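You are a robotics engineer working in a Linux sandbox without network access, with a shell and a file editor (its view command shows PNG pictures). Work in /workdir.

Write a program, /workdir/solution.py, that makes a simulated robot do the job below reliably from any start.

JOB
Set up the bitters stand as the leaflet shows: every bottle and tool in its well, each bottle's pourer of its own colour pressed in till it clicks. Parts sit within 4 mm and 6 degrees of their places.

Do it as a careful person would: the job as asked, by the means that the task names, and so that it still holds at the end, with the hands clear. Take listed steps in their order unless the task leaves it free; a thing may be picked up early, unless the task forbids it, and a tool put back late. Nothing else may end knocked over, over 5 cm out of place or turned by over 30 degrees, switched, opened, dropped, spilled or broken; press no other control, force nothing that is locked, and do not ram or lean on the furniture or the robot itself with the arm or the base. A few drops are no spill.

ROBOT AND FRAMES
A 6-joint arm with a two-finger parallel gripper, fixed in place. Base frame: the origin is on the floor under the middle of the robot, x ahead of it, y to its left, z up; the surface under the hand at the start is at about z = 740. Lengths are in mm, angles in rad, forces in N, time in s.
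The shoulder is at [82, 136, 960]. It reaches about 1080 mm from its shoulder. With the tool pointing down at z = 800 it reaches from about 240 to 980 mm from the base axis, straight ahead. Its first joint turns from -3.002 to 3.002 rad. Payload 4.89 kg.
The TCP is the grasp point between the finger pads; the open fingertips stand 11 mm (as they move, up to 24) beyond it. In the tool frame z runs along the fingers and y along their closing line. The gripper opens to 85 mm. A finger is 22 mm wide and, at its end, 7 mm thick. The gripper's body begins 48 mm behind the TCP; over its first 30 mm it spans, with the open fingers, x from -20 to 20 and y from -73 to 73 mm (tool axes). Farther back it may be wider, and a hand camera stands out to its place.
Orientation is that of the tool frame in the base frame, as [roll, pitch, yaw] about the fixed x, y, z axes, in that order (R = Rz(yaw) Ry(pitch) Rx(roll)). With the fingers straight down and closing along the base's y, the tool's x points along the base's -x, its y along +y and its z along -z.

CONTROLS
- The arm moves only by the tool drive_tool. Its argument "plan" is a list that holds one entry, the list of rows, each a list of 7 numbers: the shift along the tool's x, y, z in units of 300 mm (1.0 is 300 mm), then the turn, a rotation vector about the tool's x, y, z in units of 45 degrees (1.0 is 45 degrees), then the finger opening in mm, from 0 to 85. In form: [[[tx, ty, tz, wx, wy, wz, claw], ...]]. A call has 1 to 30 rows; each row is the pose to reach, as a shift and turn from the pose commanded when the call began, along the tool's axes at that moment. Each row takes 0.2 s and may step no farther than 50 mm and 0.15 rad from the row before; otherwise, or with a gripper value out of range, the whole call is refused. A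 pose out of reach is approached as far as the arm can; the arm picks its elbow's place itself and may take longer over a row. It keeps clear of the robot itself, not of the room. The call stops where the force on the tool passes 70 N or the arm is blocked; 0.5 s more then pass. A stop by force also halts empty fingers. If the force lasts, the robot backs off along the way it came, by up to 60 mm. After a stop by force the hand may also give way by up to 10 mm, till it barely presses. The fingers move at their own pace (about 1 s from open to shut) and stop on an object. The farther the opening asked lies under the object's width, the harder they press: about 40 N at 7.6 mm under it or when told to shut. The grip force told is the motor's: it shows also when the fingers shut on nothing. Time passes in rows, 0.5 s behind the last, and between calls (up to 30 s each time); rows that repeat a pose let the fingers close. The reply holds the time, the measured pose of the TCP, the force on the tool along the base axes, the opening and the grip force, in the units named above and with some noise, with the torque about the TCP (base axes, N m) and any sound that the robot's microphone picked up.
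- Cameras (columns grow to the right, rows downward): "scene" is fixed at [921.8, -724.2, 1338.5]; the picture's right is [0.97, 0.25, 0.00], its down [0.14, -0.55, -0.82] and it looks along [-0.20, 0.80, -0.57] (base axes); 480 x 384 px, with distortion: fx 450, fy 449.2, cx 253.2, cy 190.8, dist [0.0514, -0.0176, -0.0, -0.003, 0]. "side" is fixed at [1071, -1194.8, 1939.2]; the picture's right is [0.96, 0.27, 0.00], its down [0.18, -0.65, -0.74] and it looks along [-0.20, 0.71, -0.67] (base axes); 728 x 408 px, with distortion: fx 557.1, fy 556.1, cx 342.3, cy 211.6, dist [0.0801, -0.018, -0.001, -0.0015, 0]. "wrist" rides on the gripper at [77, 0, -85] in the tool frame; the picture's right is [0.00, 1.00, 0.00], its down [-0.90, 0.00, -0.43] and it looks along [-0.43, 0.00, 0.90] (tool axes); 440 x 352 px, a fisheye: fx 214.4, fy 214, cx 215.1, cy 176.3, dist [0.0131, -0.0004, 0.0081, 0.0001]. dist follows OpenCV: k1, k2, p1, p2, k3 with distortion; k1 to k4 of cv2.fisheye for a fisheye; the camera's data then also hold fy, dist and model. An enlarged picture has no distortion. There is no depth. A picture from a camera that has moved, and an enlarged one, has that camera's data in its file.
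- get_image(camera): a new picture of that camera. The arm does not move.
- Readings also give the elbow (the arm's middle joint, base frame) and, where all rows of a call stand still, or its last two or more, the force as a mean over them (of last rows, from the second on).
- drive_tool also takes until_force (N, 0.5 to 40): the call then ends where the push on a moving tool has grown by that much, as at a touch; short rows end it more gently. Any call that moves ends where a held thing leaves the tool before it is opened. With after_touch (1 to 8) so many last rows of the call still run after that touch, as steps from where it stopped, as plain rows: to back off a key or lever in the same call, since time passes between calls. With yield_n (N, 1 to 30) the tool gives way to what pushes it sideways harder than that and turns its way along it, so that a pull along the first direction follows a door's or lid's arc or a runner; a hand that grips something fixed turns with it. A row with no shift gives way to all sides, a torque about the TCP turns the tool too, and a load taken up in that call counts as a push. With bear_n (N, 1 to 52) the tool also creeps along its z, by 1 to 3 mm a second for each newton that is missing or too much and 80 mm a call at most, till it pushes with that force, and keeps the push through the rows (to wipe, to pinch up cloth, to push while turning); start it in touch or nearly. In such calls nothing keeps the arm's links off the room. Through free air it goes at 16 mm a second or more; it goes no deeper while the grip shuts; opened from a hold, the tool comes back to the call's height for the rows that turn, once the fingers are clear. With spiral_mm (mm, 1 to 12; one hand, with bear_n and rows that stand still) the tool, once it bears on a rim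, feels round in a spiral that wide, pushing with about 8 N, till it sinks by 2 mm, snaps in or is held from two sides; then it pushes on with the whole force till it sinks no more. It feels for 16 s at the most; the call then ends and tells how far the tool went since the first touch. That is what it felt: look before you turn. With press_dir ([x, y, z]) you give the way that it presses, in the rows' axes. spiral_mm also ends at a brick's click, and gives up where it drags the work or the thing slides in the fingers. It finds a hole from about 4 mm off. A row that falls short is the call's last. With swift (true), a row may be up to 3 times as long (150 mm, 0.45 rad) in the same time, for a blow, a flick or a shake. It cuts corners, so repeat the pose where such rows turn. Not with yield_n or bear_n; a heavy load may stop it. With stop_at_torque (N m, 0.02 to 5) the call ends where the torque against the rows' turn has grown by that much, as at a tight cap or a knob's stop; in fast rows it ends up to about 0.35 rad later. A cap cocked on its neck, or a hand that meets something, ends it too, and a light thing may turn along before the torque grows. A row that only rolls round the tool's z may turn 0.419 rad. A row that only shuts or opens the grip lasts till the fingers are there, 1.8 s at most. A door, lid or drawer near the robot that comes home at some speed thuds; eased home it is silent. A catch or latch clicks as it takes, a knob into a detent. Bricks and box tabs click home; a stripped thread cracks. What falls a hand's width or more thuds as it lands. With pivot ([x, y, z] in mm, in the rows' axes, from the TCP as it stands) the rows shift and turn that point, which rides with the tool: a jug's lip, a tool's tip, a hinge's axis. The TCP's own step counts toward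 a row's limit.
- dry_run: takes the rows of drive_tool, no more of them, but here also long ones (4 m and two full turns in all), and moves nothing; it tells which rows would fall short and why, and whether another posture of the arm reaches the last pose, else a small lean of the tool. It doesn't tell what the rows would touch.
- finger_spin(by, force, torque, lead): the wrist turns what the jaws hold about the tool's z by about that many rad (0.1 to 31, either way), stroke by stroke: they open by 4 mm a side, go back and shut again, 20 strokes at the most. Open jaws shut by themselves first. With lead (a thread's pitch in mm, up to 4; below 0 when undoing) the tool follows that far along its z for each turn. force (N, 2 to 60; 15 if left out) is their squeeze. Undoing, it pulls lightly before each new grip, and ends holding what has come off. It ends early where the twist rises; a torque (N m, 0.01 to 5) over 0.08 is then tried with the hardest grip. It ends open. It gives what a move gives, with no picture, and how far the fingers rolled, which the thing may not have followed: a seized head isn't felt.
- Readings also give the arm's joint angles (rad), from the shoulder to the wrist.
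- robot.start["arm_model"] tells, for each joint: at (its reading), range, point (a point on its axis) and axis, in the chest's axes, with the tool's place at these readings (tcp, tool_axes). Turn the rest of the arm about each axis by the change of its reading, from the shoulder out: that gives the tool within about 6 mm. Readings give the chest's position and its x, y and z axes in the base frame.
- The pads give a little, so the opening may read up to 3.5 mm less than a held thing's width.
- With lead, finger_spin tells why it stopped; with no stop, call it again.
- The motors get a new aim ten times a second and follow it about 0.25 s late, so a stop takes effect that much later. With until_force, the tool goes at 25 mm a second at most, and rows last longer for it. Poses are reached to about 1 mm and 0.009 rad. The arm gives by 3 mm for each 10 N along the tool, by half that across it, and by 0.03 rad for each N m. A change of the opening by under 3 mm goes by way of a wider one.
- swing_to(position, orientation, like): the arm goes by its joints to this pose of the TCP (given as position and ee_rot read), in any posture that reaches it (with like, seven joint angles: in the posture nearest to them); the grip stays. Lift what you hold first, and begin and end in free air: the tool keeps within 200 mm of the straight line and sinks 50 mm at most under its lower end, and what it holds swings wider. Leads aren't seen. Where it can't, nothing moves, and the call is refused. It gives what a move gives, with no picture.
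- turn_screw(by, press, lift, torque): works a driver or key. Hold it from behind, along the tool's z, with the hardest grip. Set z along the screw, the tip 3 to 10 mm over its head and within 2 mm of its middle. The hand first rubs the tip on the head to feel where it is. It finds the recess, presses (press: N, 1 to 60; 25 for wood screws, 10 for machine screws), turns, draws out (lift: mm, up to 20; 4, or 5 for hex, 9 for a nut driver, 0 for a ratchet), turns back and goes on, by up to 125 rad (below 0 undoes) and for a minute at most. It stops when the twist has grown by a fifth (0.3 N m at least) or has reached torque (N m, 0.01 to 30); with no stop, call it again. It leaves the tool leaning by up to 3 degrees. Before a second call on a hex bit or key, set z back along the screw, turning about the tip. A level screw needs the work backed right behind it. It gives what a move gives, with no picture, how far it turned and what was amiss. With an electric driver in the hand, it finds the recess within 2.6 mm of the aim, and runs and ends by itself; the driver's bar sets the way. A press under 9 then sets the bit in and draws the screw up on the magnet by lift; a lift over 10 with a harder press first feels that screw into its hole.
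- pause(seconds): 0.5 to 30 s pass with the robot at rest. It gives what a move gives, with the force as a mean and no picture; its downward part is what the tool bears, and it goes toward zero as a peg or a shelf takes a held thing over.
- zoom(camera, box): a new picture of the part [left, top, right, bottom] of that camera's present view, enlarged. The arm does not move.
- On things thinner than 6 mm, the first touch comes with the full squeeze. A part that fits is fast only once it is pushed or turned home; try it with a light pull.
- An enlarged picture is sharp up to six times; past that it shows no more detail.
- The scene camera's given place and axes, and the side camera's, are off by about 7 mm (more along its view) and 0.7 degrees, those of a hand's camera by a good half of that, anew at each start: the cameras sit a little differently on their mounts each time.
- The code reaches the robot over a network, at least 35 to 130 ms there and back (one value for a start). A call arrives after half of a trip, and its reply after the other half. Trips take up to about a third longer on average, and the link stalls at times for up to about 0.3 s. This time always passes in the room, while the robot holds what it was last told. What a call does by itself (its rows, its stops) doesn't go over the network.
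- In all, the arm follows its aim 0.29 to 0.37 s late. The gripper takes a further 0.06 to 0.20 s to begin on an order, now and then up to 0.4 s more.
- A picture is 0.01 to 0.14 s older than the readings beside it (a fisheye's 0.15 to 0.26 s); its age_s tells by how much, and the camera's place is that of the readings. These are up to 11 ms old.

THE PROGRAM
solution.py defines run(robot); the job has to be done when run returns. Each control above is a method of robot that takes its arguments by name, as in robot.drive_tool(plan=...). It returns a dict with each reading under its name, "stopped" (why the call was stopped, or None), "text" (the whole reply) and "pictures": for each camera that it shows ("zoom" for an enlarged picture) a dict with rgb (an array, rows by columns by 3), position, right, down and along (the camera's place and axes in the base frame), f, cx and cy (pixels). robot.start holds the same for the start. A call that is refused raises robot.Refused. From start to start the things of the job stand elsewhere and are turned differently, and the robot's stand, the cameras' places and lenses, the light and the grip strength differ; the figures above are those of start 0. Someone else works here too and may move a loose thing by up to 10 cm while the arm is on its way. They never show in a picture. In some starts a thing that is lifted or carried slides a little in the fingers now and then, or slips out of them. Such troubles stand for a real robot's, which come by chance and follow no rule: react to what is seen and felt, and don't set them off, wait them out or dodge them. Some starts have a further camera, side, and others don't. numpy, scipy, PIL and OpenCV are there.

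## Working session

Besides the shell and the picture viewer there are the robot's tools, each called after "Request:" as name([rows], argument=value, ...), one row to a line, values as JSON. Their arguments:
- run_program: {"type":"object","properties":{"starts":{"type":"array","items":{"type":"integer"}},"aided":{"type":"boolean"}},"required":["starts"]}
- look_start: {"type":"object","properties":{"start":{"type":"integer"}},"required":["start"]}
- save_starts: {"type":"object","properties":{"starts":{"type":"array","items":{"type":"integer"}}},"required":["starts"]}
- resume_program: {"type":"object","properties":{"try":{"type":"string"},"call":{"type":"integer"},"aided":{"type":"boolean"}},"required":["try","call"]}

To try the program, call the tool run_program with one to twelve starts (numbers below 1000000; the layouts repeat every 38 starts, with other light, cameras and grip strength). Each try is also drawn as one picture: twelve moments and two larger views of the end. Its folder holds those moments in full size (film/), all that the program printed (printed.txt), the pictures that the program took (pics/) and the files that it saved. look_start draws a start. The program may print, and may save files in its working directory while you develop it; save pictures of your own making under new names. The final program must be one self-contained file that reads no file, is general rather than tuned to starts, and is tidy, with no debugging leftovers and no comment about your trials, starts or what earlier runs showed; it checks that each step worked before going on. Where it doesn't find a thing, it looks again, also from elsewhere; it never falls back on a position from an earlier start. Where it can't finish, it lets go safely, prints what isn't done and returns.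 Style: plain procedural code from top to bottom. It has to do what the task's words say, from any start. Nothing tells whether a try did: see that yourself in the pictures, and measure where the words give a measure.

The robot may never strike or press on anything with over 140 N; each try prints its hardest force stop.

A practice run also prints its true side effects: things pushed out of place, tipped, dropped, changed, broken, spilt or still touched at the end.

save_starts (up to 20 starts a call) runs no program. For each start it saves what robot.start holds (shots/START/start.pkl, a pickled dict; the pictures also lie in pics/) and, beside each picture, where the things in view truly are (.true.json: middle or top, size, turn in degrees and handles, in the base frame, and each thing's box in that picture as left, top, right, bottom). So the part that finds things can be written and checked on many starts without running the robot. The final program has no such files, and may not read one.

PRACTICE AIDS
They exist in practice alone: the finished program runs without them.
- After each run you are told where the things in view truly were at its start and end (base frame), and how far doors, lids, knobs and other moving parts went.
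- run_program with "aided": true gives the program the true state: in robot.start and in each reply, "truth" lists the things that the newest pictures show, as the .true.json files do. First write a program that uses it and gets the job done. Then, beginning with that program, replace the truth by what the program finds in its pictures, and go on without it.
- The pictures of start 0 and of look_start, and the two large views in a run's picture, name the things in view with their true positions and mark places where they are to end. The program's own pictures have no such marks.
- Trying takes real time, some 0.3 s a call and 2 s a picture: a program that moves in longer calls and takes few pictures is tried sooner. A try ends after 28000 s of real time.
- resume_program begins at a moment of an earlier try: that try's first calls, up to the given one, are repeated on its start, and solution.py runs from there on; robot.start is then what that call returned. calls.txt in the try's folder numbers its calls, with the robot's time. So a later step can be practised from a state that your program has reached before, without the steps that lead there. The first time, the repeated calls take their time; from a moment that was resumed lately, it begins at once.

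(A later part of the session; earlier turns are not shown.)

```bash
cd /workdir && cat src/d_edges.py src/e_motion.py
```

```text
# ---------------------------------------------------------------- exact poses from edges

def circle(x, y, z, radius, spacing):
    """Points on a level circle, with their tangents."""
    a = np.linspace(0, 2 * np.pi, max(12, int(2 * np.pi * radius / spacing)), endpoint=False)
    return (np.c_[x + radius * np.cos(a), y + radius * np.sin(a), z + 0 * a], np.c_[-np.sin(a), np.cos(a), 0 * a])


def line(a, b, spacing):
    a, b = np.array(a, float), np.array(b, float)
    count = max(1, int(np.linalg.norm(b - a) / spacing))
    return a + (np.arange(count)[:, None] + 0.5) / count * (b - a), np.tile(unit(b - a), (count, 1))


def border(x, y, z, spacing):
    """The sides of a level rectangle, clockwise."""
    corners = [(-x, -y, z), (-x, y, z), (x, y, z), (x, -y, z)]
    return [line(a, b, spacing) for a, b in zip(corners, corners[1:] + corners[:1])]


def joined(pieces):
    return np.vstack([p for p, _ in pieces]), np.vstack([t for _, t in pieces])


def spout_outline(eye):
    pieces = []
    for a, b in zip(SPOUT, SPOUT[1:]):
        points, tangents = line((a[0], 0, a[1]), (b[0], 0, b[1]), 1.0)
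        radii = np.interp(points[:, 2], SPOUT[:, 1], SPOUT[:, 2])[:, None]
        across = np.cross(tangents, unit(points - eye))
        if np.linalg.norm(across[0]) > 0.2:
            pieces += [(points + side * radii * unit(across), tangents) for side in (-1, 1)]
    end = pose((SPOUT[-1, 0], 0, SPOUT[-1, 1]), turn_between(UP, tangents[0]))
    points, tangents = circle(0, 0, 0, SPOUT[-1, 2], 0.8)
    own_eye = apply(inverse(end), eye)
    seen = (own_eye[2] > 0) | (points @ own_eye > 0)
    return pieces + [(apply(end, points[seen]), tangents[seen] @ end[:3, :3].T)]


def round_outline(kind, eye, with_spout):
    """The edges of a round part that an eye sees, all in the part's own frame."""
    heights, radii = np.array(PROFILE[kind], float).T
    spacing = 1.5 if kind == "pourer" else 2.5
    pieces = [circle(0, 0, z, np.interp(z, heights, radii), spacing) for z in RIMS[kind]]
    pieces += [circle(0, 0, 125, 9.4, spacing)] if kind == "bottle" else []
    off_axis, bearing = np.hypot(eye[0], eye[1]) + 1e-6, np.arctan2(eye[1], eye[0])
    slopes = np.diff(radii) / np.diff(heights)
    cosines = (radii[:-1] + slopes * (eye[2] - heights[:-1])) / off_axis  # where each cone turns from the eye
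    for z0, z1, r0, r1, cosine in zip(heights, heights[1:], radii, radii[1:], cosines):
        if abs(cosine) < 0.95:
            for a in (bearing - np.arccos(cosine), bearing + np.arccos(cosine)):
                x, y = np.cos(a), np.sin(a)
                pieces.append(line((r0 * x, r0 * y, z0), (r1 * x, r1 * y, z1), spacing))
    for z, r, below, above in zip(heights[1:], radii[1:], cosines, cosines[1:]):
        if z not in RIMS[kind]:
            points, tangents = circle(0, 0, z, r, spacing)
            facing = points[:, :2] @ eye[:2] / (r * off_axis)
            on_edge = (facing > below) != (facing > above)
            pieces.append((points[on_edge], tangents[on_edge]))
    points, tangents = joined(pieces)
    seen = np.ones(len(points), bool)
    if kind == "pourer" and with_spout:
        seen = first_hit(solids_of(kind, np.eye(4))[2:], eye, points) > 1
        points, tangents = joined([(points[seen], tangents[seen])] + spout_outline(eye))
    ray = points[:, None] + unit(eye - points)[:, None] * np.geomspace(1, 140, 40)[:, None]
    inside = np.hypot(ray[..., 0], ray[..., 1]) < np.interp(ray[..., 2], heights + 0.01, radii, 0, 0) - 0.3
    seen = ~inside.any(1)
    return points[seen], tangents[seen]


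def outline(name, eye, with_spout=False):
    """Points on a thing's visible edges and their tangents, in its own frame."""
    kind = kind_of(name)
    if kind == "stand":
        return joined([circle(x, y, STAND_HEIGHT, r, 3) for x, y, r in WELLS.values()] + border(155, 80, STAND_HEIGHT, 8))
    if kind == "block":
        holes = [circle(x, y, z, 9.5, 4) for x, y, z in grid((-35, 35), (-35, 35), BLOCK_HEIGHT)]
        return joined(holes + border(60, 60, BLOCK_HEIGHT, 6))
    if kind == "leaflet":
        corners = apply(solids_of(name, np.eye(4))[0][1], [(x, -2.5, z) for x, z in
                                                           ((210, 140), (210, -150), (-210, -150), (-210, 140))])
        return joined([line(a, b, 8) for a, b in zip(corners, corners[1:])])
    return round_outline(kind, eye, with_spout)


def find_edges(name, T, view, others, reach, with_spout=False):
    """For each visible outline point: its place, the direction across the edge, how far along that the
    picture's edge lies, whether there is one, and the size of a pixel there."""
    eye = view["pose"][:3, 3]
    points, tangents = outline(name, apply(inverse(T), eye), with_spout)
    points, tangents = apply(T, points), tangents @ T[:3, :3].T
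    across = unit(np.cross(points - eye, tangents))
    seen = in_frame(view, project(view, points), 4)
    for side in (-1, 1):
        seen &= first_hit(others + view["robot"], eye, points + side * across) > 0.99
    points, across = points[seen], across[seen]
    if not len(points):
        return points, across, np.zeros(0), np.zeros(0, bool), np.zeros(0)
    pixel = 1 / np.linalg.norm(project(view, points + across) - project(view, points), axis=1)
    reach = max(reach, 1.5 * np.median(pixel))
    steps = np.linspace(-reach, reach, 25) * 1.2
    step = steps[1] - steps[0]
    blur = max(0.7, 0.8 * step / np.median(pixel))
    tones = sample(cv2.GaussianBlur(view["lab"], (0, 0), blur),
                   project(view, points[:, None] + across[:, None] * steps[:, None]))
    slope = (tones[:, 4:] - tones[:, :-4]) * (blur * pixel / (4 * step))[:, None, None]
    strength = np.linalg.norm(slope, axis=2)
    if name == "stand":
        in_well = np.abs(apply(inverse(T), points)[:, :2] / [155, 80]).max(1) < 0.99
        strength[in_well] = np.maximum(slope[in_well, :, 0], 0)
    elif name not in PARTS:
        strength = np.maximum(slope[..., 0], 0)
    steps = steps[2:-2]
    before, here, after = strength[:, :-2], strength[:, 1:-1], strength[:, 2:]
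    peaks = np.where((here >= before) & (here > after), here * np.exp(-(steps[1:-1] / reach) ** 2), 0)
    row, best = np.arange(len(points)), peaks.argmax(1)
    a, b, c = before[row, best], here[row, best], after[row, best]
    offset = steps[best + 1] + step * np.clip((c - a) / (2 * (2 * b - a - c) + 1e-6), -0.5, 0.5)
    return points, across, offset, peaks[row, best] > 0.5, pixel


def robust_solve(rows, values, noise, prior, drift, tolerance):
    """Least squares that plays down values more than tolerance off; prior holds drift + answer near 0."""
    x = np.zeros(rows.shape[1])
    for widen in (4, 2, 1.5, 1, 1, 1):
        weight = 1 / noise ** 2 / (1 + ((values - rows @ x) / (tolerance * widen)) ** 2) ** 2
        normal = rows.T @ (rows * weight[:, None]) + np.diag(prior ** -2.0)
        x = np.linalg.solve(normal, rows.T @ (values * weight) - drift / prior ** 2)
    return x


def fit_edges(name, T, views, others, freedom, reaches=(3, 2, 1.2, 0.8, 0.8), with_spout=False, spin=0.0):
    """Moves a pose till the thing's outline lies on the pictures' edges. freedom holds the shift and the turn to be
    expected, about the thing's own axes turned by spin. Returns the pose and the share of outline confirmed."""
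    middle = pose((0, 0, MIDDLE.get(kind_of(name), 0)), (0, 0, spin))
    drift, share = np.zeros(6), 0.0
    for reach in reaches:
        found = [find_edges(name, T, view, others, reach, with_spout) for view in views]
        points, across, offset, good, pixel = (np.concatenate(column) for column in zip(*found))
        if good.sum() < 12:
            return T, 0.0
        share = np.sum(good & (np.abs(offset) < 0.3 + 0.8 * pixel)) / max(len(good), 40)
        own, way = apply(inverse(T @ middle), points[good]), across[good] @ (T @ middle)[:3, :3]
        x = robust_solve(np.c_[way, np.cross(own, way)], offset[good], 0.5 + 2 * pixel[good],
                         np.array(freedom, float), drift, 0.35 * reach + 0.5 * pixel[good])
        T, drift = T @ middle @ pose(x[:3], x[3:]) @ inverse(middle), drift + x
    return T, share


def calibrate(stand, views, mounts):
    """Fits the stand's pose together with how each camera really sits on its mount."""
    cameras = sorted({view["camera"] for view in views})
    prior = np.array([50, 50, 0.2] + [7, 7, 14, 0.012, 0.012, 0.012] * len(cameras))
    drift = np.zeros(len(prior))
    for reach in (14, 10, 7, 4, 2.5, 1.5, 1.2, 1.2):
        rows, values, pixels, shares = [], [], [], {}
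        for view in views:
            view["pose"] = view["given"] @ mounts[view["camera"]]
            points, across, offset, good, pixel = find_edges("stand", stand, view, [], reach)
            shares.setdefault(view["camera"], []).extend(good & (np.abs(offset) < 0.3 + 0.8 * pixel))
            row = np.zeros((len(points), len(prior)))
            row[:, :3] = np.c_[across[:, :2], np.cross(points - stand[:3, 3], across)[:, 2]]
            own, way = apply(inverse(view["pose"]), points), across @ view["pose"][:3, :3]
            first = 3 + 6 * cameras.index(view["camera"])
            row[:, first:first + 6] = -np.c_[way, np.cross(own, way)]
            rows.append(row[good])
            values.append(offset[good])
            pixels.append(pixel[good])
        pixels = np.concatenate(pixels)
        x = robust_solve(np.vstack(rows), np.concatenate(values), 0.3 + pixels, prior, drift,
                         0.3 * reach + 0.3 * pixels)
        drift += x
        stand = pose(stand[:3, 3] + [x[0], x[1], 0], (0, 0, heading(stand) + x[2]))
        for camera, change in zip(cameras, x[3:].reshape(-1, 6)):
            mounts[camera] = mounts[camera] @ pose(change[:3], change[3:])
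    return stand, {camera: np.mean(marks) if marks else 0.0 for camera, marks in shares.items()}


# ---------------------------------------------------------------- finding and measuring the parts

# What fit_edges may change: shifts along and turns about the thing's own axes.
ON_FLOOR, ANY_WAY, SHIFT_ONLY = (5, 5, 0.3, 1e-5, 1e-5, 1e-5), (4, 4, 4, 0.2, 0.2, 0.2), (1, 1, 1, 1e-5, 1e-5, 1e-5)


def aim_spout(name, T, views, others):
    """Turns a pourer about its axis till its spout's outline has the most contrast in the views."""
    yaws = np.arange(0, 2 * np.pi, np.pi / 90)
    support = np.zeros(len(yaws))
    for view in views:
        eye, tones = view["pose"][:3, 3], cv2.GaussianBlur(view["lab"], (0, 0), 1.0)
        as_seen = fit_edges(name, T, [view], others, SHIFT_ONLY, (1.2, 0.8))[0]
        options = [as_seen @ pose(turn=(0, 0, yaw)) for yaw in yaws]
        outlines = [joined(spout_outline(apply(inverse(option), eye))) for option in options]
        points, tangents = joined([(apply(option, p), t @ option[:3, :3].T) for option, (p, t) in zip(options, outlines)])
        normals = np.cross(unit(points - eye), tangents)
        across, along = (np.linalg.norm(sample(tones, project(view, points + step))
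                                        - sample(tones, project(view, points - step)), axis=1)
                         for step in 0.3 * unit([normals, np.cross(normals, points - eye)]))
        worth = ((across - along) / (across + along + 4) - 0.1) * np.linalg.norm(normals, axis=1)
        worth *= in_sight(view, points, others)[1]
        support += [piece.sum() for piece in np.split(worth, np.cumsum([len(p) for p, _ in outlines])[:-1])]
    support = ndimage.gaussian_filter1d(ndimage.zoom(support, 4, mode="grid-wrap", grid_mode=True), 4, mode="wrap")
    return T @ pose(turn=(0, 0, (support.argmax() - 1.5) * np.pi / 360))


def measure(name, place, views, world, rough=False):
    """The pose of a part near a place, standing or fallen, and how sure that is from 0 to 1: first from its
    colours, then from its edges, and last from a pourer's spout. Returns (sureness, pose)."""
    upright, others, kind = standing(name, place, world), solids_but(world, name), kind_of(name)
    likely = likeness(name, middle_of(name, upright), views, world)
    ample = 0.7 if rough else {"bottle": 0.62, "mister": 0.38}.get(kind, 0.7)  # glass and gilt mirror other colours

    def colours(T):
        return np.nan_to_num(likely(T))

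    def fitted(T, freedom, reaches, with_spout=False):
        T, share = fit_edges(name, T, views, others, freedom, reaches, with_spout)
        return share * min(1.0, colours(T) / ample), T

    def best_of(options, count, freedom):
        options = sorted(options, key=lambda option: -option[0])[:count]
        if kind == "pourer" and not rough:
            options = [fitted(aim_spout(name, T, views, others), freedom, (1.5, 1, 0.7), True) for _, T in options]
        return max(options, key=lambda option: option[0], default=(0, upright))

    def walk(way):
        return lambda T, step: standing(name, T[:3, 3] + step * np.array(way), world)
    starts = [climb(colours, upright, [walk((4, 0, 0)), walk((0, 4, 0))], rounds=3)[1]] + [upright] * (not rough)
    options = [fitted(start, ON_FLOOR, (4, 3, 2, 1.2, 0.8)) for start in starts]
    if max(sureness for sureness, _ in options) < 0.8 and not rough:
        for way in circle(0, 0, 0, 1, 1)[0][::2]:
            options += [fitted(shifted(starts[0], 5 * way), ON_FLOOR, (3, 2, 1.2, 0.8)),
                        fitted(shifted(upright, 1.3 * way), ON_FLOOR, (1.2, 1.2, 0.8))]
    best = best_of(options, 1, ON_FLOOR)
    if best[0] > (0.82 if kind == "pourer" else 0.55):
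        return best
    guesses = sorted(fallen(name, starts[0][:3, 3] if colours(starts[0]) > 0.4 else place, world), key=colours)
    moves = [slide(4 * way) for way in np.eye(3)] + [swivel(0.2 * way, MIDDLE[kind]) for way in np.eye(3)]
    options = [fitted(start, ANY_WAY, (4, 3, 3, 2, 2, 1.2, 0.8)[3 * rough:]) for guess in guesses[-2 if rough else -8:]
               for start in (guess, climb(colours, guess, moves, rounds=2)[1])[rough:]]
    options = [(sureness, T) for sureness, T in sorted(options, key=lambda option: -option[0]) if 0.15 < lean(T) < 2.1
               and min(distance(solid, middle_of(name, T)[None])[0] for solid in others) > 7]
    options = [(sureness, T) for k, (sureness, T) in enumerate(options)
               if all(T[:3, 2] @ other[:3, 2] < 0.985 for _, other in options[:k])]
    sureness, T = best_of(options, 3, ANY_WAY)
    return (sureness - 0.06, T) if sureness - 0.06 > best[0] and lean(T) > 0.15 else best


def fit_held(name, views, world, tool, pinch):
    """The pose of a part in the fingers, which may have slid or swung about the pinch. Returns (sureness, pose)."""
    start, others, (x, y, z) = world[name], solids_but(world, name), tool[:3, :3].T
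    likely = likeness(name, middle_of(name, start), views, world)
    across = y @ start[:3, :3]
    freedom = (3, 0.7, 3, 0.02, 0.06, 0.04) if abs(across[2]) < 0.5 else (2, 2, 1, 0.1, 0.1, 0.04)

    def fitted(T):
        spin = np.arctan2(across[1], across[0]) - np.pi / 2  # turns the part's y to the closing line
        return fit_edges(name, T, views, others, freedom, (3, 3, 2, 2, 1.2, 0.8, 0.6), True, spin)[::-1]
    options = [fitted(start)]
    if options[0][0] < 0.65 or gap(options[0][1], start)[0] > 3:
        options.append(fitted(options[0][1]))
        for swing in (0, -0.25, 0.25, -0.5, 0.5):
            guess = swivel(y, pinch[2])(start, swing)
            share, T = fitted(climb(lambda T: np.nan_to_num(likely(T)), guess, [slide(5 * x), slide(5 * z)], 3)[1])
            options.append((share - 0.05 - 0.2 * gap(T, start)[1], T))
    return max(options, key=lambda option: option[0])


def search_parts(names, views, world):
    """Looks for parts all round the stand and puts those that it finds into the world. Returns their scores."""
    xs, ys, levels = np.arange(-480, 481, 5), np.arange(-360, 361, 5), (14, 24, 50, 70, 90, 1)
    fixed, scores = solids_but(world, *PARTS), {}
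    last_seen = {name: world.pop(name) for name in names if name in world}
    layers = np.array([shades_at(views, apply(world["stand"], grid(xs, ys, z)), fixed) for z in levels])
    layers = dict(zip(SHADES, layers.transpose(2, 0, 1).reshape(-1, len(levels), len(xs), len(ys))))
    pale = ndimage.gaussian_filter(layers["white"][-1] + layers["wood"][-1] - 0.4 * layers["any"][-1], 12)
    spans = {"bottle": [(0, 1, 2, 3), (1,), (3,)], "thimble": [(0, 2, 3), (1,), (3,)],
             "muddler": [(1, 2, 3, 4), (0,), (2,)], "mister": [(4,), (0,), (2,)],
             "pourer": [(1,), (0,), (2,)]}  # the levels that it fills standing, lying and lying on the stand
    for name in sorted(names, key=lambda name: list(spans).index(kind_of(name))):
        shades, telling = shades_of(name)
        others, guesses, ranks = solids_but(world, "stand", "block", name), [], []
        for count, span in zip((6, 3, 3), spans[kind_of(name)]):
            votes = layers[shades[telling]][list(span)].mean(0) * (pale < 0)  # only over the grey table
            votes = ndimage.gaussian_filter(votes, STACK[kind_of(name)][telling][2] / 12)
            peaks = np.argwhere((votes == ndimage.maximum_filter(votes, 7)) & (votes > 0.1))
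            peaks = [(votes[i, j], apply(world["stand"], (xs[i], ys[j], levels[span[0]]))) for i, j in peaks]
            peaks = sorted((peak for peak in peaks if clearance(pose(peak[1]), np.zeros((1, 3)), others) > 3),
                           key=lambda peak: -peak[0])
            guesses += [place for vote, place in peaks[:count] if vote > 0.45 * peaks[0][0]
                        and all(np.linalg.norm((place - old)[:2]) > 20 for old in guesses)]
        for place in guesses:
            upright = standing(name, place, world)
            score = likeness(name, middle_of(name, upright), views, world)
            ranks.append(np.nanmax([0] + [score(T) for T in [upright] + fallen(name, place, world)[-12::2]]))
        found = [measure(name, guesses[k], views, world, rough=True) for k in np.argsort(ranks)[::-1][:3]
                 if ranks[k] > 0.7 * max(ranks)]
        scores[name], T = max(found, key=lambda option: option[0], default=(0, None))
        if scores[name] > 0.3:
            world[name] = T
    world.update({name: T for name, T in last_seen.items() if name not in world})
    return scores


# ---------------------------------------------------------------- moving

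def take_readings(job, reply):
    job["tcp"] = pose(reply["position"], Rotation.from_euler("xyz", reply["ee_rot"]).as_matrix())
    job["width"], job["reply"] = reply["gripper_width"], reply
    job["force"] = np.array(reply.get("mean force") or reply["force"], float)


def blend(A, B, share):
    turn = Rotation.from_matrix(A[:3, :3].T @ B[:3, :3]).as_rotvec()
    return pose(A[:3, 3] + share * (B[:3, 3] - A[:3, 3]), A[:3, :3] @ pose(turn=share * turn)[:3, :3])


def gap(A, B):
    """The distance and the angle between two poses."""
    cosine = (np.trace(A[:3, :3].T @ B[:3, :3]) - 1) / 2
    return np.linalg.norm(A[:3, 3] - B[:3, 3]), np.arccos(np.clip(cosine, -1, 1))


def drive(job, path, step=40.0, rest=2, **options):
    """Takes the tool through the poses, at most step mm a row. Returns why it stopped early, or None."""
    poses, last = [], job["aim"]
    for T in path:
        far, angle = gap(last, T)
        count = max(1, int(np.ceil(max(far / step, angle / 0.13))))
        poses += [blend(last, T, (k + 1) / count) for k in range(count)]
        last = T
    poses += [last] * rest
    while poses:
        batch, poses = (poses, []) if len(poses) <= 22 else (poses[:18], poses[18:])
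        steps = [inverse(job["aim"]) @ T for T in batch]
        rows = [(T[:3, 3] / 300).tolist() + (Rotation.from_matrix(T[:3, :3]).as_rotvec() / (np.pi / 4)).tolist()
                + [float(job["claw"])] for T in steps]
        reply = job["robot"].drive_tool(plan=[rows], **options)
        take_readings(job, reply)
        job["heard"] += [text for text in reply["text"].splitlines() if text.startswith("heard")]
        if reply["stopped"] or "bear_n" in options:
            job["aim"] = job["tcp"]
            return reply["stopped"]
        job["aim"] = batch[-1]
    if np.linalg.norm(job["force"] - [0, 0, np.clip(job["force"][2], -3, 0)]) < 2:
        job["aim"] = blend(job["aim"], job["tcp"], 0.3 if gap(job["aim"], job["tcp"])[0] < 3.5 else 1.0)
    return None


def set_claw(job, opening):
    rows = 3 + int(abs(min(opening, 85) - job["width"]) / 15)
    job["claw"] = opening
    drive(job, [], rest=rows)


def settle(job, goal, point=(0, 0, 0), tolerance=0.5):
    """Nudges the tool till a point that rides with it stands where it would at the goal, seen from above."""
    for attempt in range(10):
        error = apply(goal, point) - apply(job["tcp"], point)
        if np.hypot(error[0], error[1]) < tolerance + 0.04 * attempt and abs(error[2]) < 1.2:
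            return
        if drive(job, [shifted(job["aim"], error * (0.9 if attempt < 2 else 0.6))], rest=1):
            return


def load_points(job):
    """Points on the hand and on what it holds, in the tool frame."""
    points = hand_skin(round(job["width"]))
    if job["held"]:
        points = np.vstack([points] + [skin(s, 6) for s in solids_of(job["held"], job["in_hand"])])
    return points


def obstacles(job):
    return solids_but(job["world"], job["held"])


def swing(A, B):
    """Poses from A to B with all joints turning evenly, or None."""
    qa, qb = angles_for(A), angles_for(B)
    if qa is None or qb is None:
        return None
    far, angle = gap(A, B)
    count = int(max(far / 18, angle / 0.11, abs(qa[5] - qb[5]) / 0.11)) + 1
    return [arm_points(qa + (qb - qa) * (k + 1) / count)[4] for k in range(count - 1)] + [B]


def straight(A, B, spacing=12):
    count = int(gap(A, B)[0] / spacing) + 1
    return [blend(A, B, (k + 1) / count) for k in range(count)]


def is_clear(path, points, solids, margin, with_arm=True):
    for T in path[::-1]:
        q = angles_for(T)
        if q is None or clearance(T, points, solids, margin + 1) < margin:
            return False
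    return not with_arm or all(arm_is_clear(angles_for(T), solids) for T in path[::-3])


def raised(T, rise):
    """A pose raised by so much; near the end of the arm's reach the wrist leans in as far as it must."""
    sideways = unit(np.cross(T[:3, 3], UP))
    options = (pose(T[:3, 3] + rise * UP, tilt * sideways) @ pose(turn=T[:3, :3]) for tilt in np.arange(0, 0.4, 0.03))
    return next((option for option in options if angles_for(option, 0.5) is not None), shifted(T, rise * UP))


def route(job, goal, margin=18.0):
    """The lowest clear way to a pose: up, across and down. Returns its poses, or None."""
    start, points, solids = job["aim"], load_points(job), obstacles(job)
    for height in np.arange(max(start[2, 3], goal[2, 3]), 1230, 20):
        A, B = raised(start, height - start[2, 3]), raised(goal, height - goal[2, 3])
        for pull in (0, 60, 140):
            if pull and height < 980:
                break
            via = [shifted(T, -pull * unit(T[:3, 3] * [1, 1, 0])) for T in (A, B)] if pull else []
            legs = [swing(a, b) for a, b in zip([A] + via, via + [B])]
            if None in legs:
                continue
            across = [T for leg in legs for T in leg]
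            if is_clear(across, points, solids, margin):
                if all(is_clear(straight(low, high), points, solids, min(6.0, clearance(low, points, solids) - 1))
                       for low, high in ((start, A), (goal, B))):
                    return [A] + across[1::2] + [B, goal]
    return None


def travel(job, goal):
    """Goes to a pose in free air. Returns whether it got there."""
    path = route(job, goal)
    if path is None:
        return False
    drive(job, path, step=30 if job["held"] else 42, rest=3)
    return gap(job["tcp"], goal)[0] < 8


# ---------------------------------------------------------------- taking pictures

def make_view(job, camera, picture):
    view = dict(picture, camera=camera, given=camera_pose(picture))
    view["pose"] = view["given"] @ job["mounts"][camera]
    view["usual grey"] = job["greys"].get(camera)
    view["lab"] = cv2.cvtColor(picture["rgb"].astype(np.float32) / 255, cv2.COLOR_RGB2Lab)
    view["tcp"] = view["given"] @ inverse(job["eye"]) if camera == "wrist" else job["tcp"]
    hand, q = moved(view["tcp"], hand_solids(job["width"])), angles_for(job["tcp"])
    view["robot"] = hand[:-3] if camera == "wrist" else hand + (arm_solids(q) if q is not None else [])
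    return view


def lens_at(job, camera, tcp):
    """A camera's data for the tool at a pose, with no picture taken."""
    lens = dict(job["lenses"][camera])
    lens["pose"] = (tcp @ job["eye"] if camera == "wrist" else camera_pose(lens)) @ job["mounts"][camera]
    return lens


def picture(job, camera):
    return make_view(job, camera, job["robot"].get_image(camera=camera)["pictures"][camera])


def close_up(job, camera, points, border=0.0):
    """An enlarged picture that holds the points and a border of so many mm; None if they are out of view."""
    lens = lens_at(job, camera, job["tcp"])
    pixels = project(lens, points)
    pixels = pixels[in_frame(lens, pixels, -40)]
    if not len(pixels):
        return None
    rows, columns = lens["rgb"].shape[:2]
    middle = (pixels.min(0) + pixels.max(0)) / 2
    half = np.ptp(pixels, axis=0) / 2 + border * lens["f"] / np.linalg.norm(np.mean(points, 0) - lens["pose"][:3, 3])
    half = np.maximum(half, 36)
    low = np.clip(middle - half, 0, [columns - 40, rows - 40])
    high = np.clip(middle + half, low + 40, [columns, rows])
    reply = job["robot"].zoom(camera=camera, box=[int(v) for v in (*low, *high)])
    return make_view(job, camera, reply["pictures"]["zoom"])


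def points_of(name, T):
    return np.vstack([skin(solid, 8 if name in PARTS else 30) for solid in solids_of(name, T)])


def viewpoints(job, name, target, seen_from=()):
    """Clear tool poses for the hand camera to see a part's points from, best first; the directions in
    seen_from are shunned."""
    middle, roll = target.mean(0), roll_at(job["tcp"])
    others, options = solids_but(job["world"], name), []
    for yaw in np.arange(0, 2 * np.pi, np.pi / 6):
        for tilt, slant in ((0, 0.15), (0, 0.45), (0.3, 0.3), (0.55, 0.2)):
            for far in (190, 240, 300, 360):
                far += np.ptp(target[:, 2]) / 2
                T = tool_pose((0, 0, 0), yaw, tilt)
                way = T[:3, :3] @ [-np.sin(slant), 0, np.cos(slant)]
                T[:3, 3] = middle - far * way - T[:3, :3] @ job["eye"][:3, 3]
                q = angles_for(T, 1)
                if q is not None:
                    cost = far / 100 + 2 * abs(tilt + slant - 0.45) + tilt + 0.15 * abs(q[5] - roll)
                    cost += sum(5 * max(0, 0.7 - np.arccos(np.clip(way @ other, -1, 1))) for other in seen_from)
                    cost += 8 * np.mean(first_hit(others, apply(T, job["eye"][:3, 3]), target[::5]) < 0.99)
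                    options.append((cost, T))
    points, solids = load_points(job), obstacles(job)
    for _, T in sorted(options, key=lambda option: option[0]):
        if is_clear([T], points, solids, 25):
            yield T


def overhead_views(job, target):
    """Clear tool poses with the hand camera straight above a point, the nearest in turn first."""
    points, solids, roll = load_points(job), obstacles(job), roll_at(job["tcp"])
    for far, tilt in itertools.product((150, 190), (0, -0.25, -0.5, 0.2)):
        options = [tool_pose(target + far * UP, yaw, tilt) @ pose(-job["eye"][:3, 3]) for yaw in YAWS]
        for T in sorted(options, key=lambda T: abs(roll_at(T) - roll)):
            if angles_for(T, 1) is not None and is_clear([T], points, solids, 20):
                yield T


def begin(robot):
    start = robot.start
    job = {"robot": robot, "world": {}, "held": None, "heard": [], "claw": 85.0, "lenses": start["pictures"],
           "mounts": {camera: np.eye(4) for camera in start["pictures"]}, "seated": set(), "clicked": set(),
           "presses": {}, "surveys": 0, "greys": {}, "hard to see": set()}
    take_readings(job, start)
    job["aim"] = job["tcp"]
    job["eye"] = inverse(job["tcp"]) @ camera_pose(start["pictures"]["wrist"])
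    return job


def survey_poses(stand, count):
    """Poses above everything, from which the hand camera sees the stand and all around it from four sides.
    They differ with the count, so that a second search looks from elsewhere."""
    along = stand[:3, 0]
    front = np.cross(UP, along) * -np.sign(np.cross(UP, along) @ stand[:3, 3])
    poses, middle = [], stand[:3, 3] + (0, 60, -60)[count % 3] * along + (0, 40, 70)[count % 3] * front
    for a, f, side in ((0, 130, front), (260, 50, along + front), (0, -40, -front), (-260, 50, front - along)):
        place = (middle + a * along + f * front - 77 * unit(side)) * [1, 1, 0] + (TABLE + 315) * UP
        options = [tool_pose(place - pull * unit(place * [1, 1, 0]), np.arctan2(side[1], side[0]) + turn)
                   for pull in range(0, 400, 20) for turn in (0, 0.35, -0.35)]
        poses += [T for T in options if angles_for(T, 1) is not None][:1]
    return sorted(poses, key=roll_at)
```

```bash
cd /workdir && cat src/f_plans.py
```

```text
# ---------------------------------------------------------------- planning grips

# Where a part may be held: height on its axis, width there, how far the fingertips pass it, and reluctance.
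GRIPS = {
    "bottle": [(116, 25, 9, 0), (60, 46, 10, 3)],
    "pourer": [(23.5, 30, 8, 0), (23.5, 30, 3.5, 0.7), (46, 9, 5, 5)],
    "thimble": [(63, 40, 10, 0), (42, 40, 8, 3)],
    "mister": [(60, 32, 11, 0), (89, 23, 9, 0.7)],
    "muddler": [(118, 21, 12, 0), (80, 19, 3, 3)],
}
YAWS = np.arange(24) * np.pi / 12
SKY = TABLE + 160  # above anything that stands loose on the table
NEAR = 32.0  # how far over a part the hand stops to line up


def host_of(name):
    return name.split()[0] + " bottle" if kind_of(name) == "pourer" else "stand"


def seat_of(name, world):
    """The pose in which the leaflet shows a part."""
    if kind_of(name) == "pourer":
        return pose(apply(world[host_of(name)], (0, 0, 125 - PLUG)), (0, 0, heading(world["stand"])))
    return world["stand"] @ pose((*WELLS[name][:2], WELL_FLOOR))


def above(tool):
    """The pose above from which the hand looks down and comes down."""
    return raised(tool, max(45, SKY - apply(tool, hand_skin(40))[:, 2].min()))


def way_up(tool):
    """Poses on the way from the tool's to the one above it."""
    near = raised(tool, NEAR)
    yield from straight(tool, near, 12)
    yield from straight(near, above(tool), 20)


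def surroundings(world, name):
    """The solids that the fingers may come very near to when at a part, and those that need more room."""
    firm = {"stand", "block", host_of(name)} & set(world)
    return [solid for other in firm for solid in solids_of(other, world[other])], solids_but(world, name, *firm)


def crowding(tool, width, opening, firm, loose, slack=0.0):
    """How cramped it is for the hand to come down to a pose, shut and rise again; inf where it cannot."""
    angles = [angles_for(tool, 1 - slack / 2), angles_for(above(tool), 0.5)]
    if any(q is None for q in angles) or abs(angles[0][5] - angles[1][5]) > 1:
        return np.inf
    if apply(tool, hand_skin(round(width)))[:, 2].min() < TABLE + 2 - slack:
        return np.inf
    to_firm, to_loose = 5.0, 14.0
    for T, jaws in itertools.chain([(tool, opening), (tool, width)], zip(way_up(tool), itertools.repeat(opening))):
        points = hand_skin(round(jaws))
        to_firm, to_loose = clearance(T, points, firm, to_firm), clearance(T, points, loose, to_loose, table=False)
        if to_firm < 1.2 - slack or to_loose < 3 - slack:
            return np.inf
    return (5 - to_firm) / 3 + (14 - to_loose) ** 2 / 30 if arm_is_clear(angles[0], firm + loose) else np.inf


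def grips_on(name, T):
    """All ways to hold a part at a pose, with the closing line level: (reluctance, tool pose, width)."""
    axis, body = T[:3, 2], solids_of(name, T)[:len(STACK[kind_of(name)])]
    yaws = YAWS + heading(T) if lean(T) < 0.1 else np.arctan2(axis[1], axis[0]) + np.array([0, np.pi])
    for height, width, depth, reluctance in GRIPS[kind_of(name)]:
        for tilt in np.arange(-6, 7) * 0.15:
            tools = [tool_pose(apply(T, (0, 0, height)), yaw, tilt) @ pose((0, 0, depth - tip_reach(width)))
                     for yaw in yaws]
            fits = [clearance(tool, hand_skin(width + 3), body, 2, table=False) > 0.3 for tool in tools[:2]]
            for k, tool in enumerate(tools):
                askew = abs(tool[:3, 1] @ T[:3, 0]) if width < 10 else 0  # a spout lies best flat between the pads
                if fits[k % 2]:
                    yield reluctance + tilt ** 2 + 0.3 * max(tilt, 0) + 12 * askew ** 2, tool, width
    if kind_of(name) == "pourer" and lean(T) > 1:  # where there is no room beside it: by the faces of the collar's rim
        for y in (axis, -axis):
            down = unit(axis * axis[2] - UP)
            for tilt, aside in itertools.product((0, 0.15, -0.15, 0.3, -0.3), (0, 4, -4)):
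                tool = pose(apply(T, (0, 0, 24.3)), np.c_[np.cross(y, down), y, down]) @ pose(turn=(0, tilt, 0))
                yield 3 + 2 * abs(tilt) + abs(aside) / 8, tool @ pose((aside, 0, -10.2 - tip_reach(12))), 12


def seats_for(name, world):
    """The part's seat in every turn, as (cost, pose); a pourer that points elsewhere must be turned afterwards."""
    return [(2.5 + abs(wrap(yaw)) / 2 if yaw and kind_of(name) == "pourer" else 0,
             seat_of(name, world) @ pose(turn=(0, 0, yaw))) for yaw in YAWS]


def plan_release(name, in_hand, width, seats, world, near, slack=0.0):
    """The best of the seats for a held part, as (cost, seat); the seat is None if none will do."""
    (firm, loose), best, roll = surroundings(world, name), (np.inf, None), roll_at(near)
    options = []
    for cost, seat in seats:
        q = angles_for(seat @ inverse(in_hand), 1 - slack / 2)
        if q is not None:
            options.append((cost + 0.15 * abs(q[5] - roll) + 3 * max(0, abs(q[5]) - 2.7), seat))
    for cost, seat in sorted(options, key=lambda option: option[0]):
        if cost < best[0] - 0.9:
            cost += crowding(seat @ inverse(in_hand), width, width + 10, firm, loose, slack)
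            best = (cost, seat) if cost < best[0] else best
    return best


def plan_move(name, seats, world, near):
    """The best grip to bring a part to one of the seats: (cost, tool pose, width, opening), or None."""
    (firm, loose), best, T, options = surroundings(world, name), (np.inf,), world[name], []
    for cost, tool, width in grips_on(name, T) if seats else ():
        slant = np.pi - lean(seats[0][1] @ inverse(T) @ tool)
        if slant < 1.15 and angles_for(tool, 1) is not None:
            options.append((cost + slant + 2 * slant ** 2 + 0.5 * gap(tool, near)[1], tool, width))
    for cost, tool, width in sorted(options, key=lambda option: option[0]):
        for spare, penalty in ((18, 0), (11, 0.5), (6, 1.5)):
            if cost + penalty < best[0] - 1.1:
                total = cost + penalty + crowding(tool, width, width + spare, firm, loose)
                if total < best[0] - 0.3:
                    total += plan_release(name, inverse(tool) @ T, width, seats, world, tool)[0]
                    best = (total, tool, width, width + spare) if total < best[0] else best
    return best if np.isfinite(best[0]) else None


def free_spots(name, world, ground):
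    """Open places on the table, well apart, the most open first; ground holds points known to be on it."""
    points = grid(np.arange(200, 1000, 10), np.arange(-700, 700, 10), TABLE + 10)
    sides = ConvexHull(np.array(ground)[:, :2]).equations
    points = points[(points[:, :2] @ sides[:, :2].T + sides[:, 2]).max(1) < -5]
    room = np.min([distance(solid, points + z * UP) for solid in solids_but(world, name) for z in (0, 90)], 0)
    worth = np.minimum(room, 80) - np.abs(np.linalg.norm(points[:, :2], axis=1) - 620) / 15
    spots = []
    for k in np.argsort(-worth):
        if room[k] > 36 and len(spots) < 5 and all(np.linalg.norm(points[k] - spot) > 60 for spot in spots):
            spots.append(points[k])
    return spots


def seats_aside(name, world, ground, shunned=None):
    """Free spots to put a part down on as it stands or lies now, from which it can go on to its seat."""
    T, kind, seats = world[name], kind_of(name), []
    if lean(T) < 0.1:
        resting = pose(turn=T[:3, :3])
    else:
        resting = pose(max(radius for _, _, radius in STACK[kind]) * UP,
                       turn_between(T[:3, 2], unit(T[:3, 2] * [1, 1, 0]))) @ pose(turn=T[:3, :3]) @ pose(-MIDDLE[kind] * UP)
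    for rank, spot in enumerate(free_spots(name, world, ground)):
        if shunned is not None and np.linalg.norm((spot - shunned)[:2]) < 170:
            continue
        for yaw in YAWS[::2]:
            seat = pose((spot[0], spot[1], TABLE), (0, 0, yaw)) @ resting
            onward = (0,) if lean(T) < 0.1 else plan_move(name, seats_for(name, world), {**world, name: seat}, tool_pose(spot, np.pi))
            if onward:
                seats.append((0.3 * rank + onward[0] / 2, seat))
        if len(seats) > 12:
            break
    least = min([cost for cost, _ in seats], default=0)
    return [(cost - least, seat) for cost, seat in seats]
```

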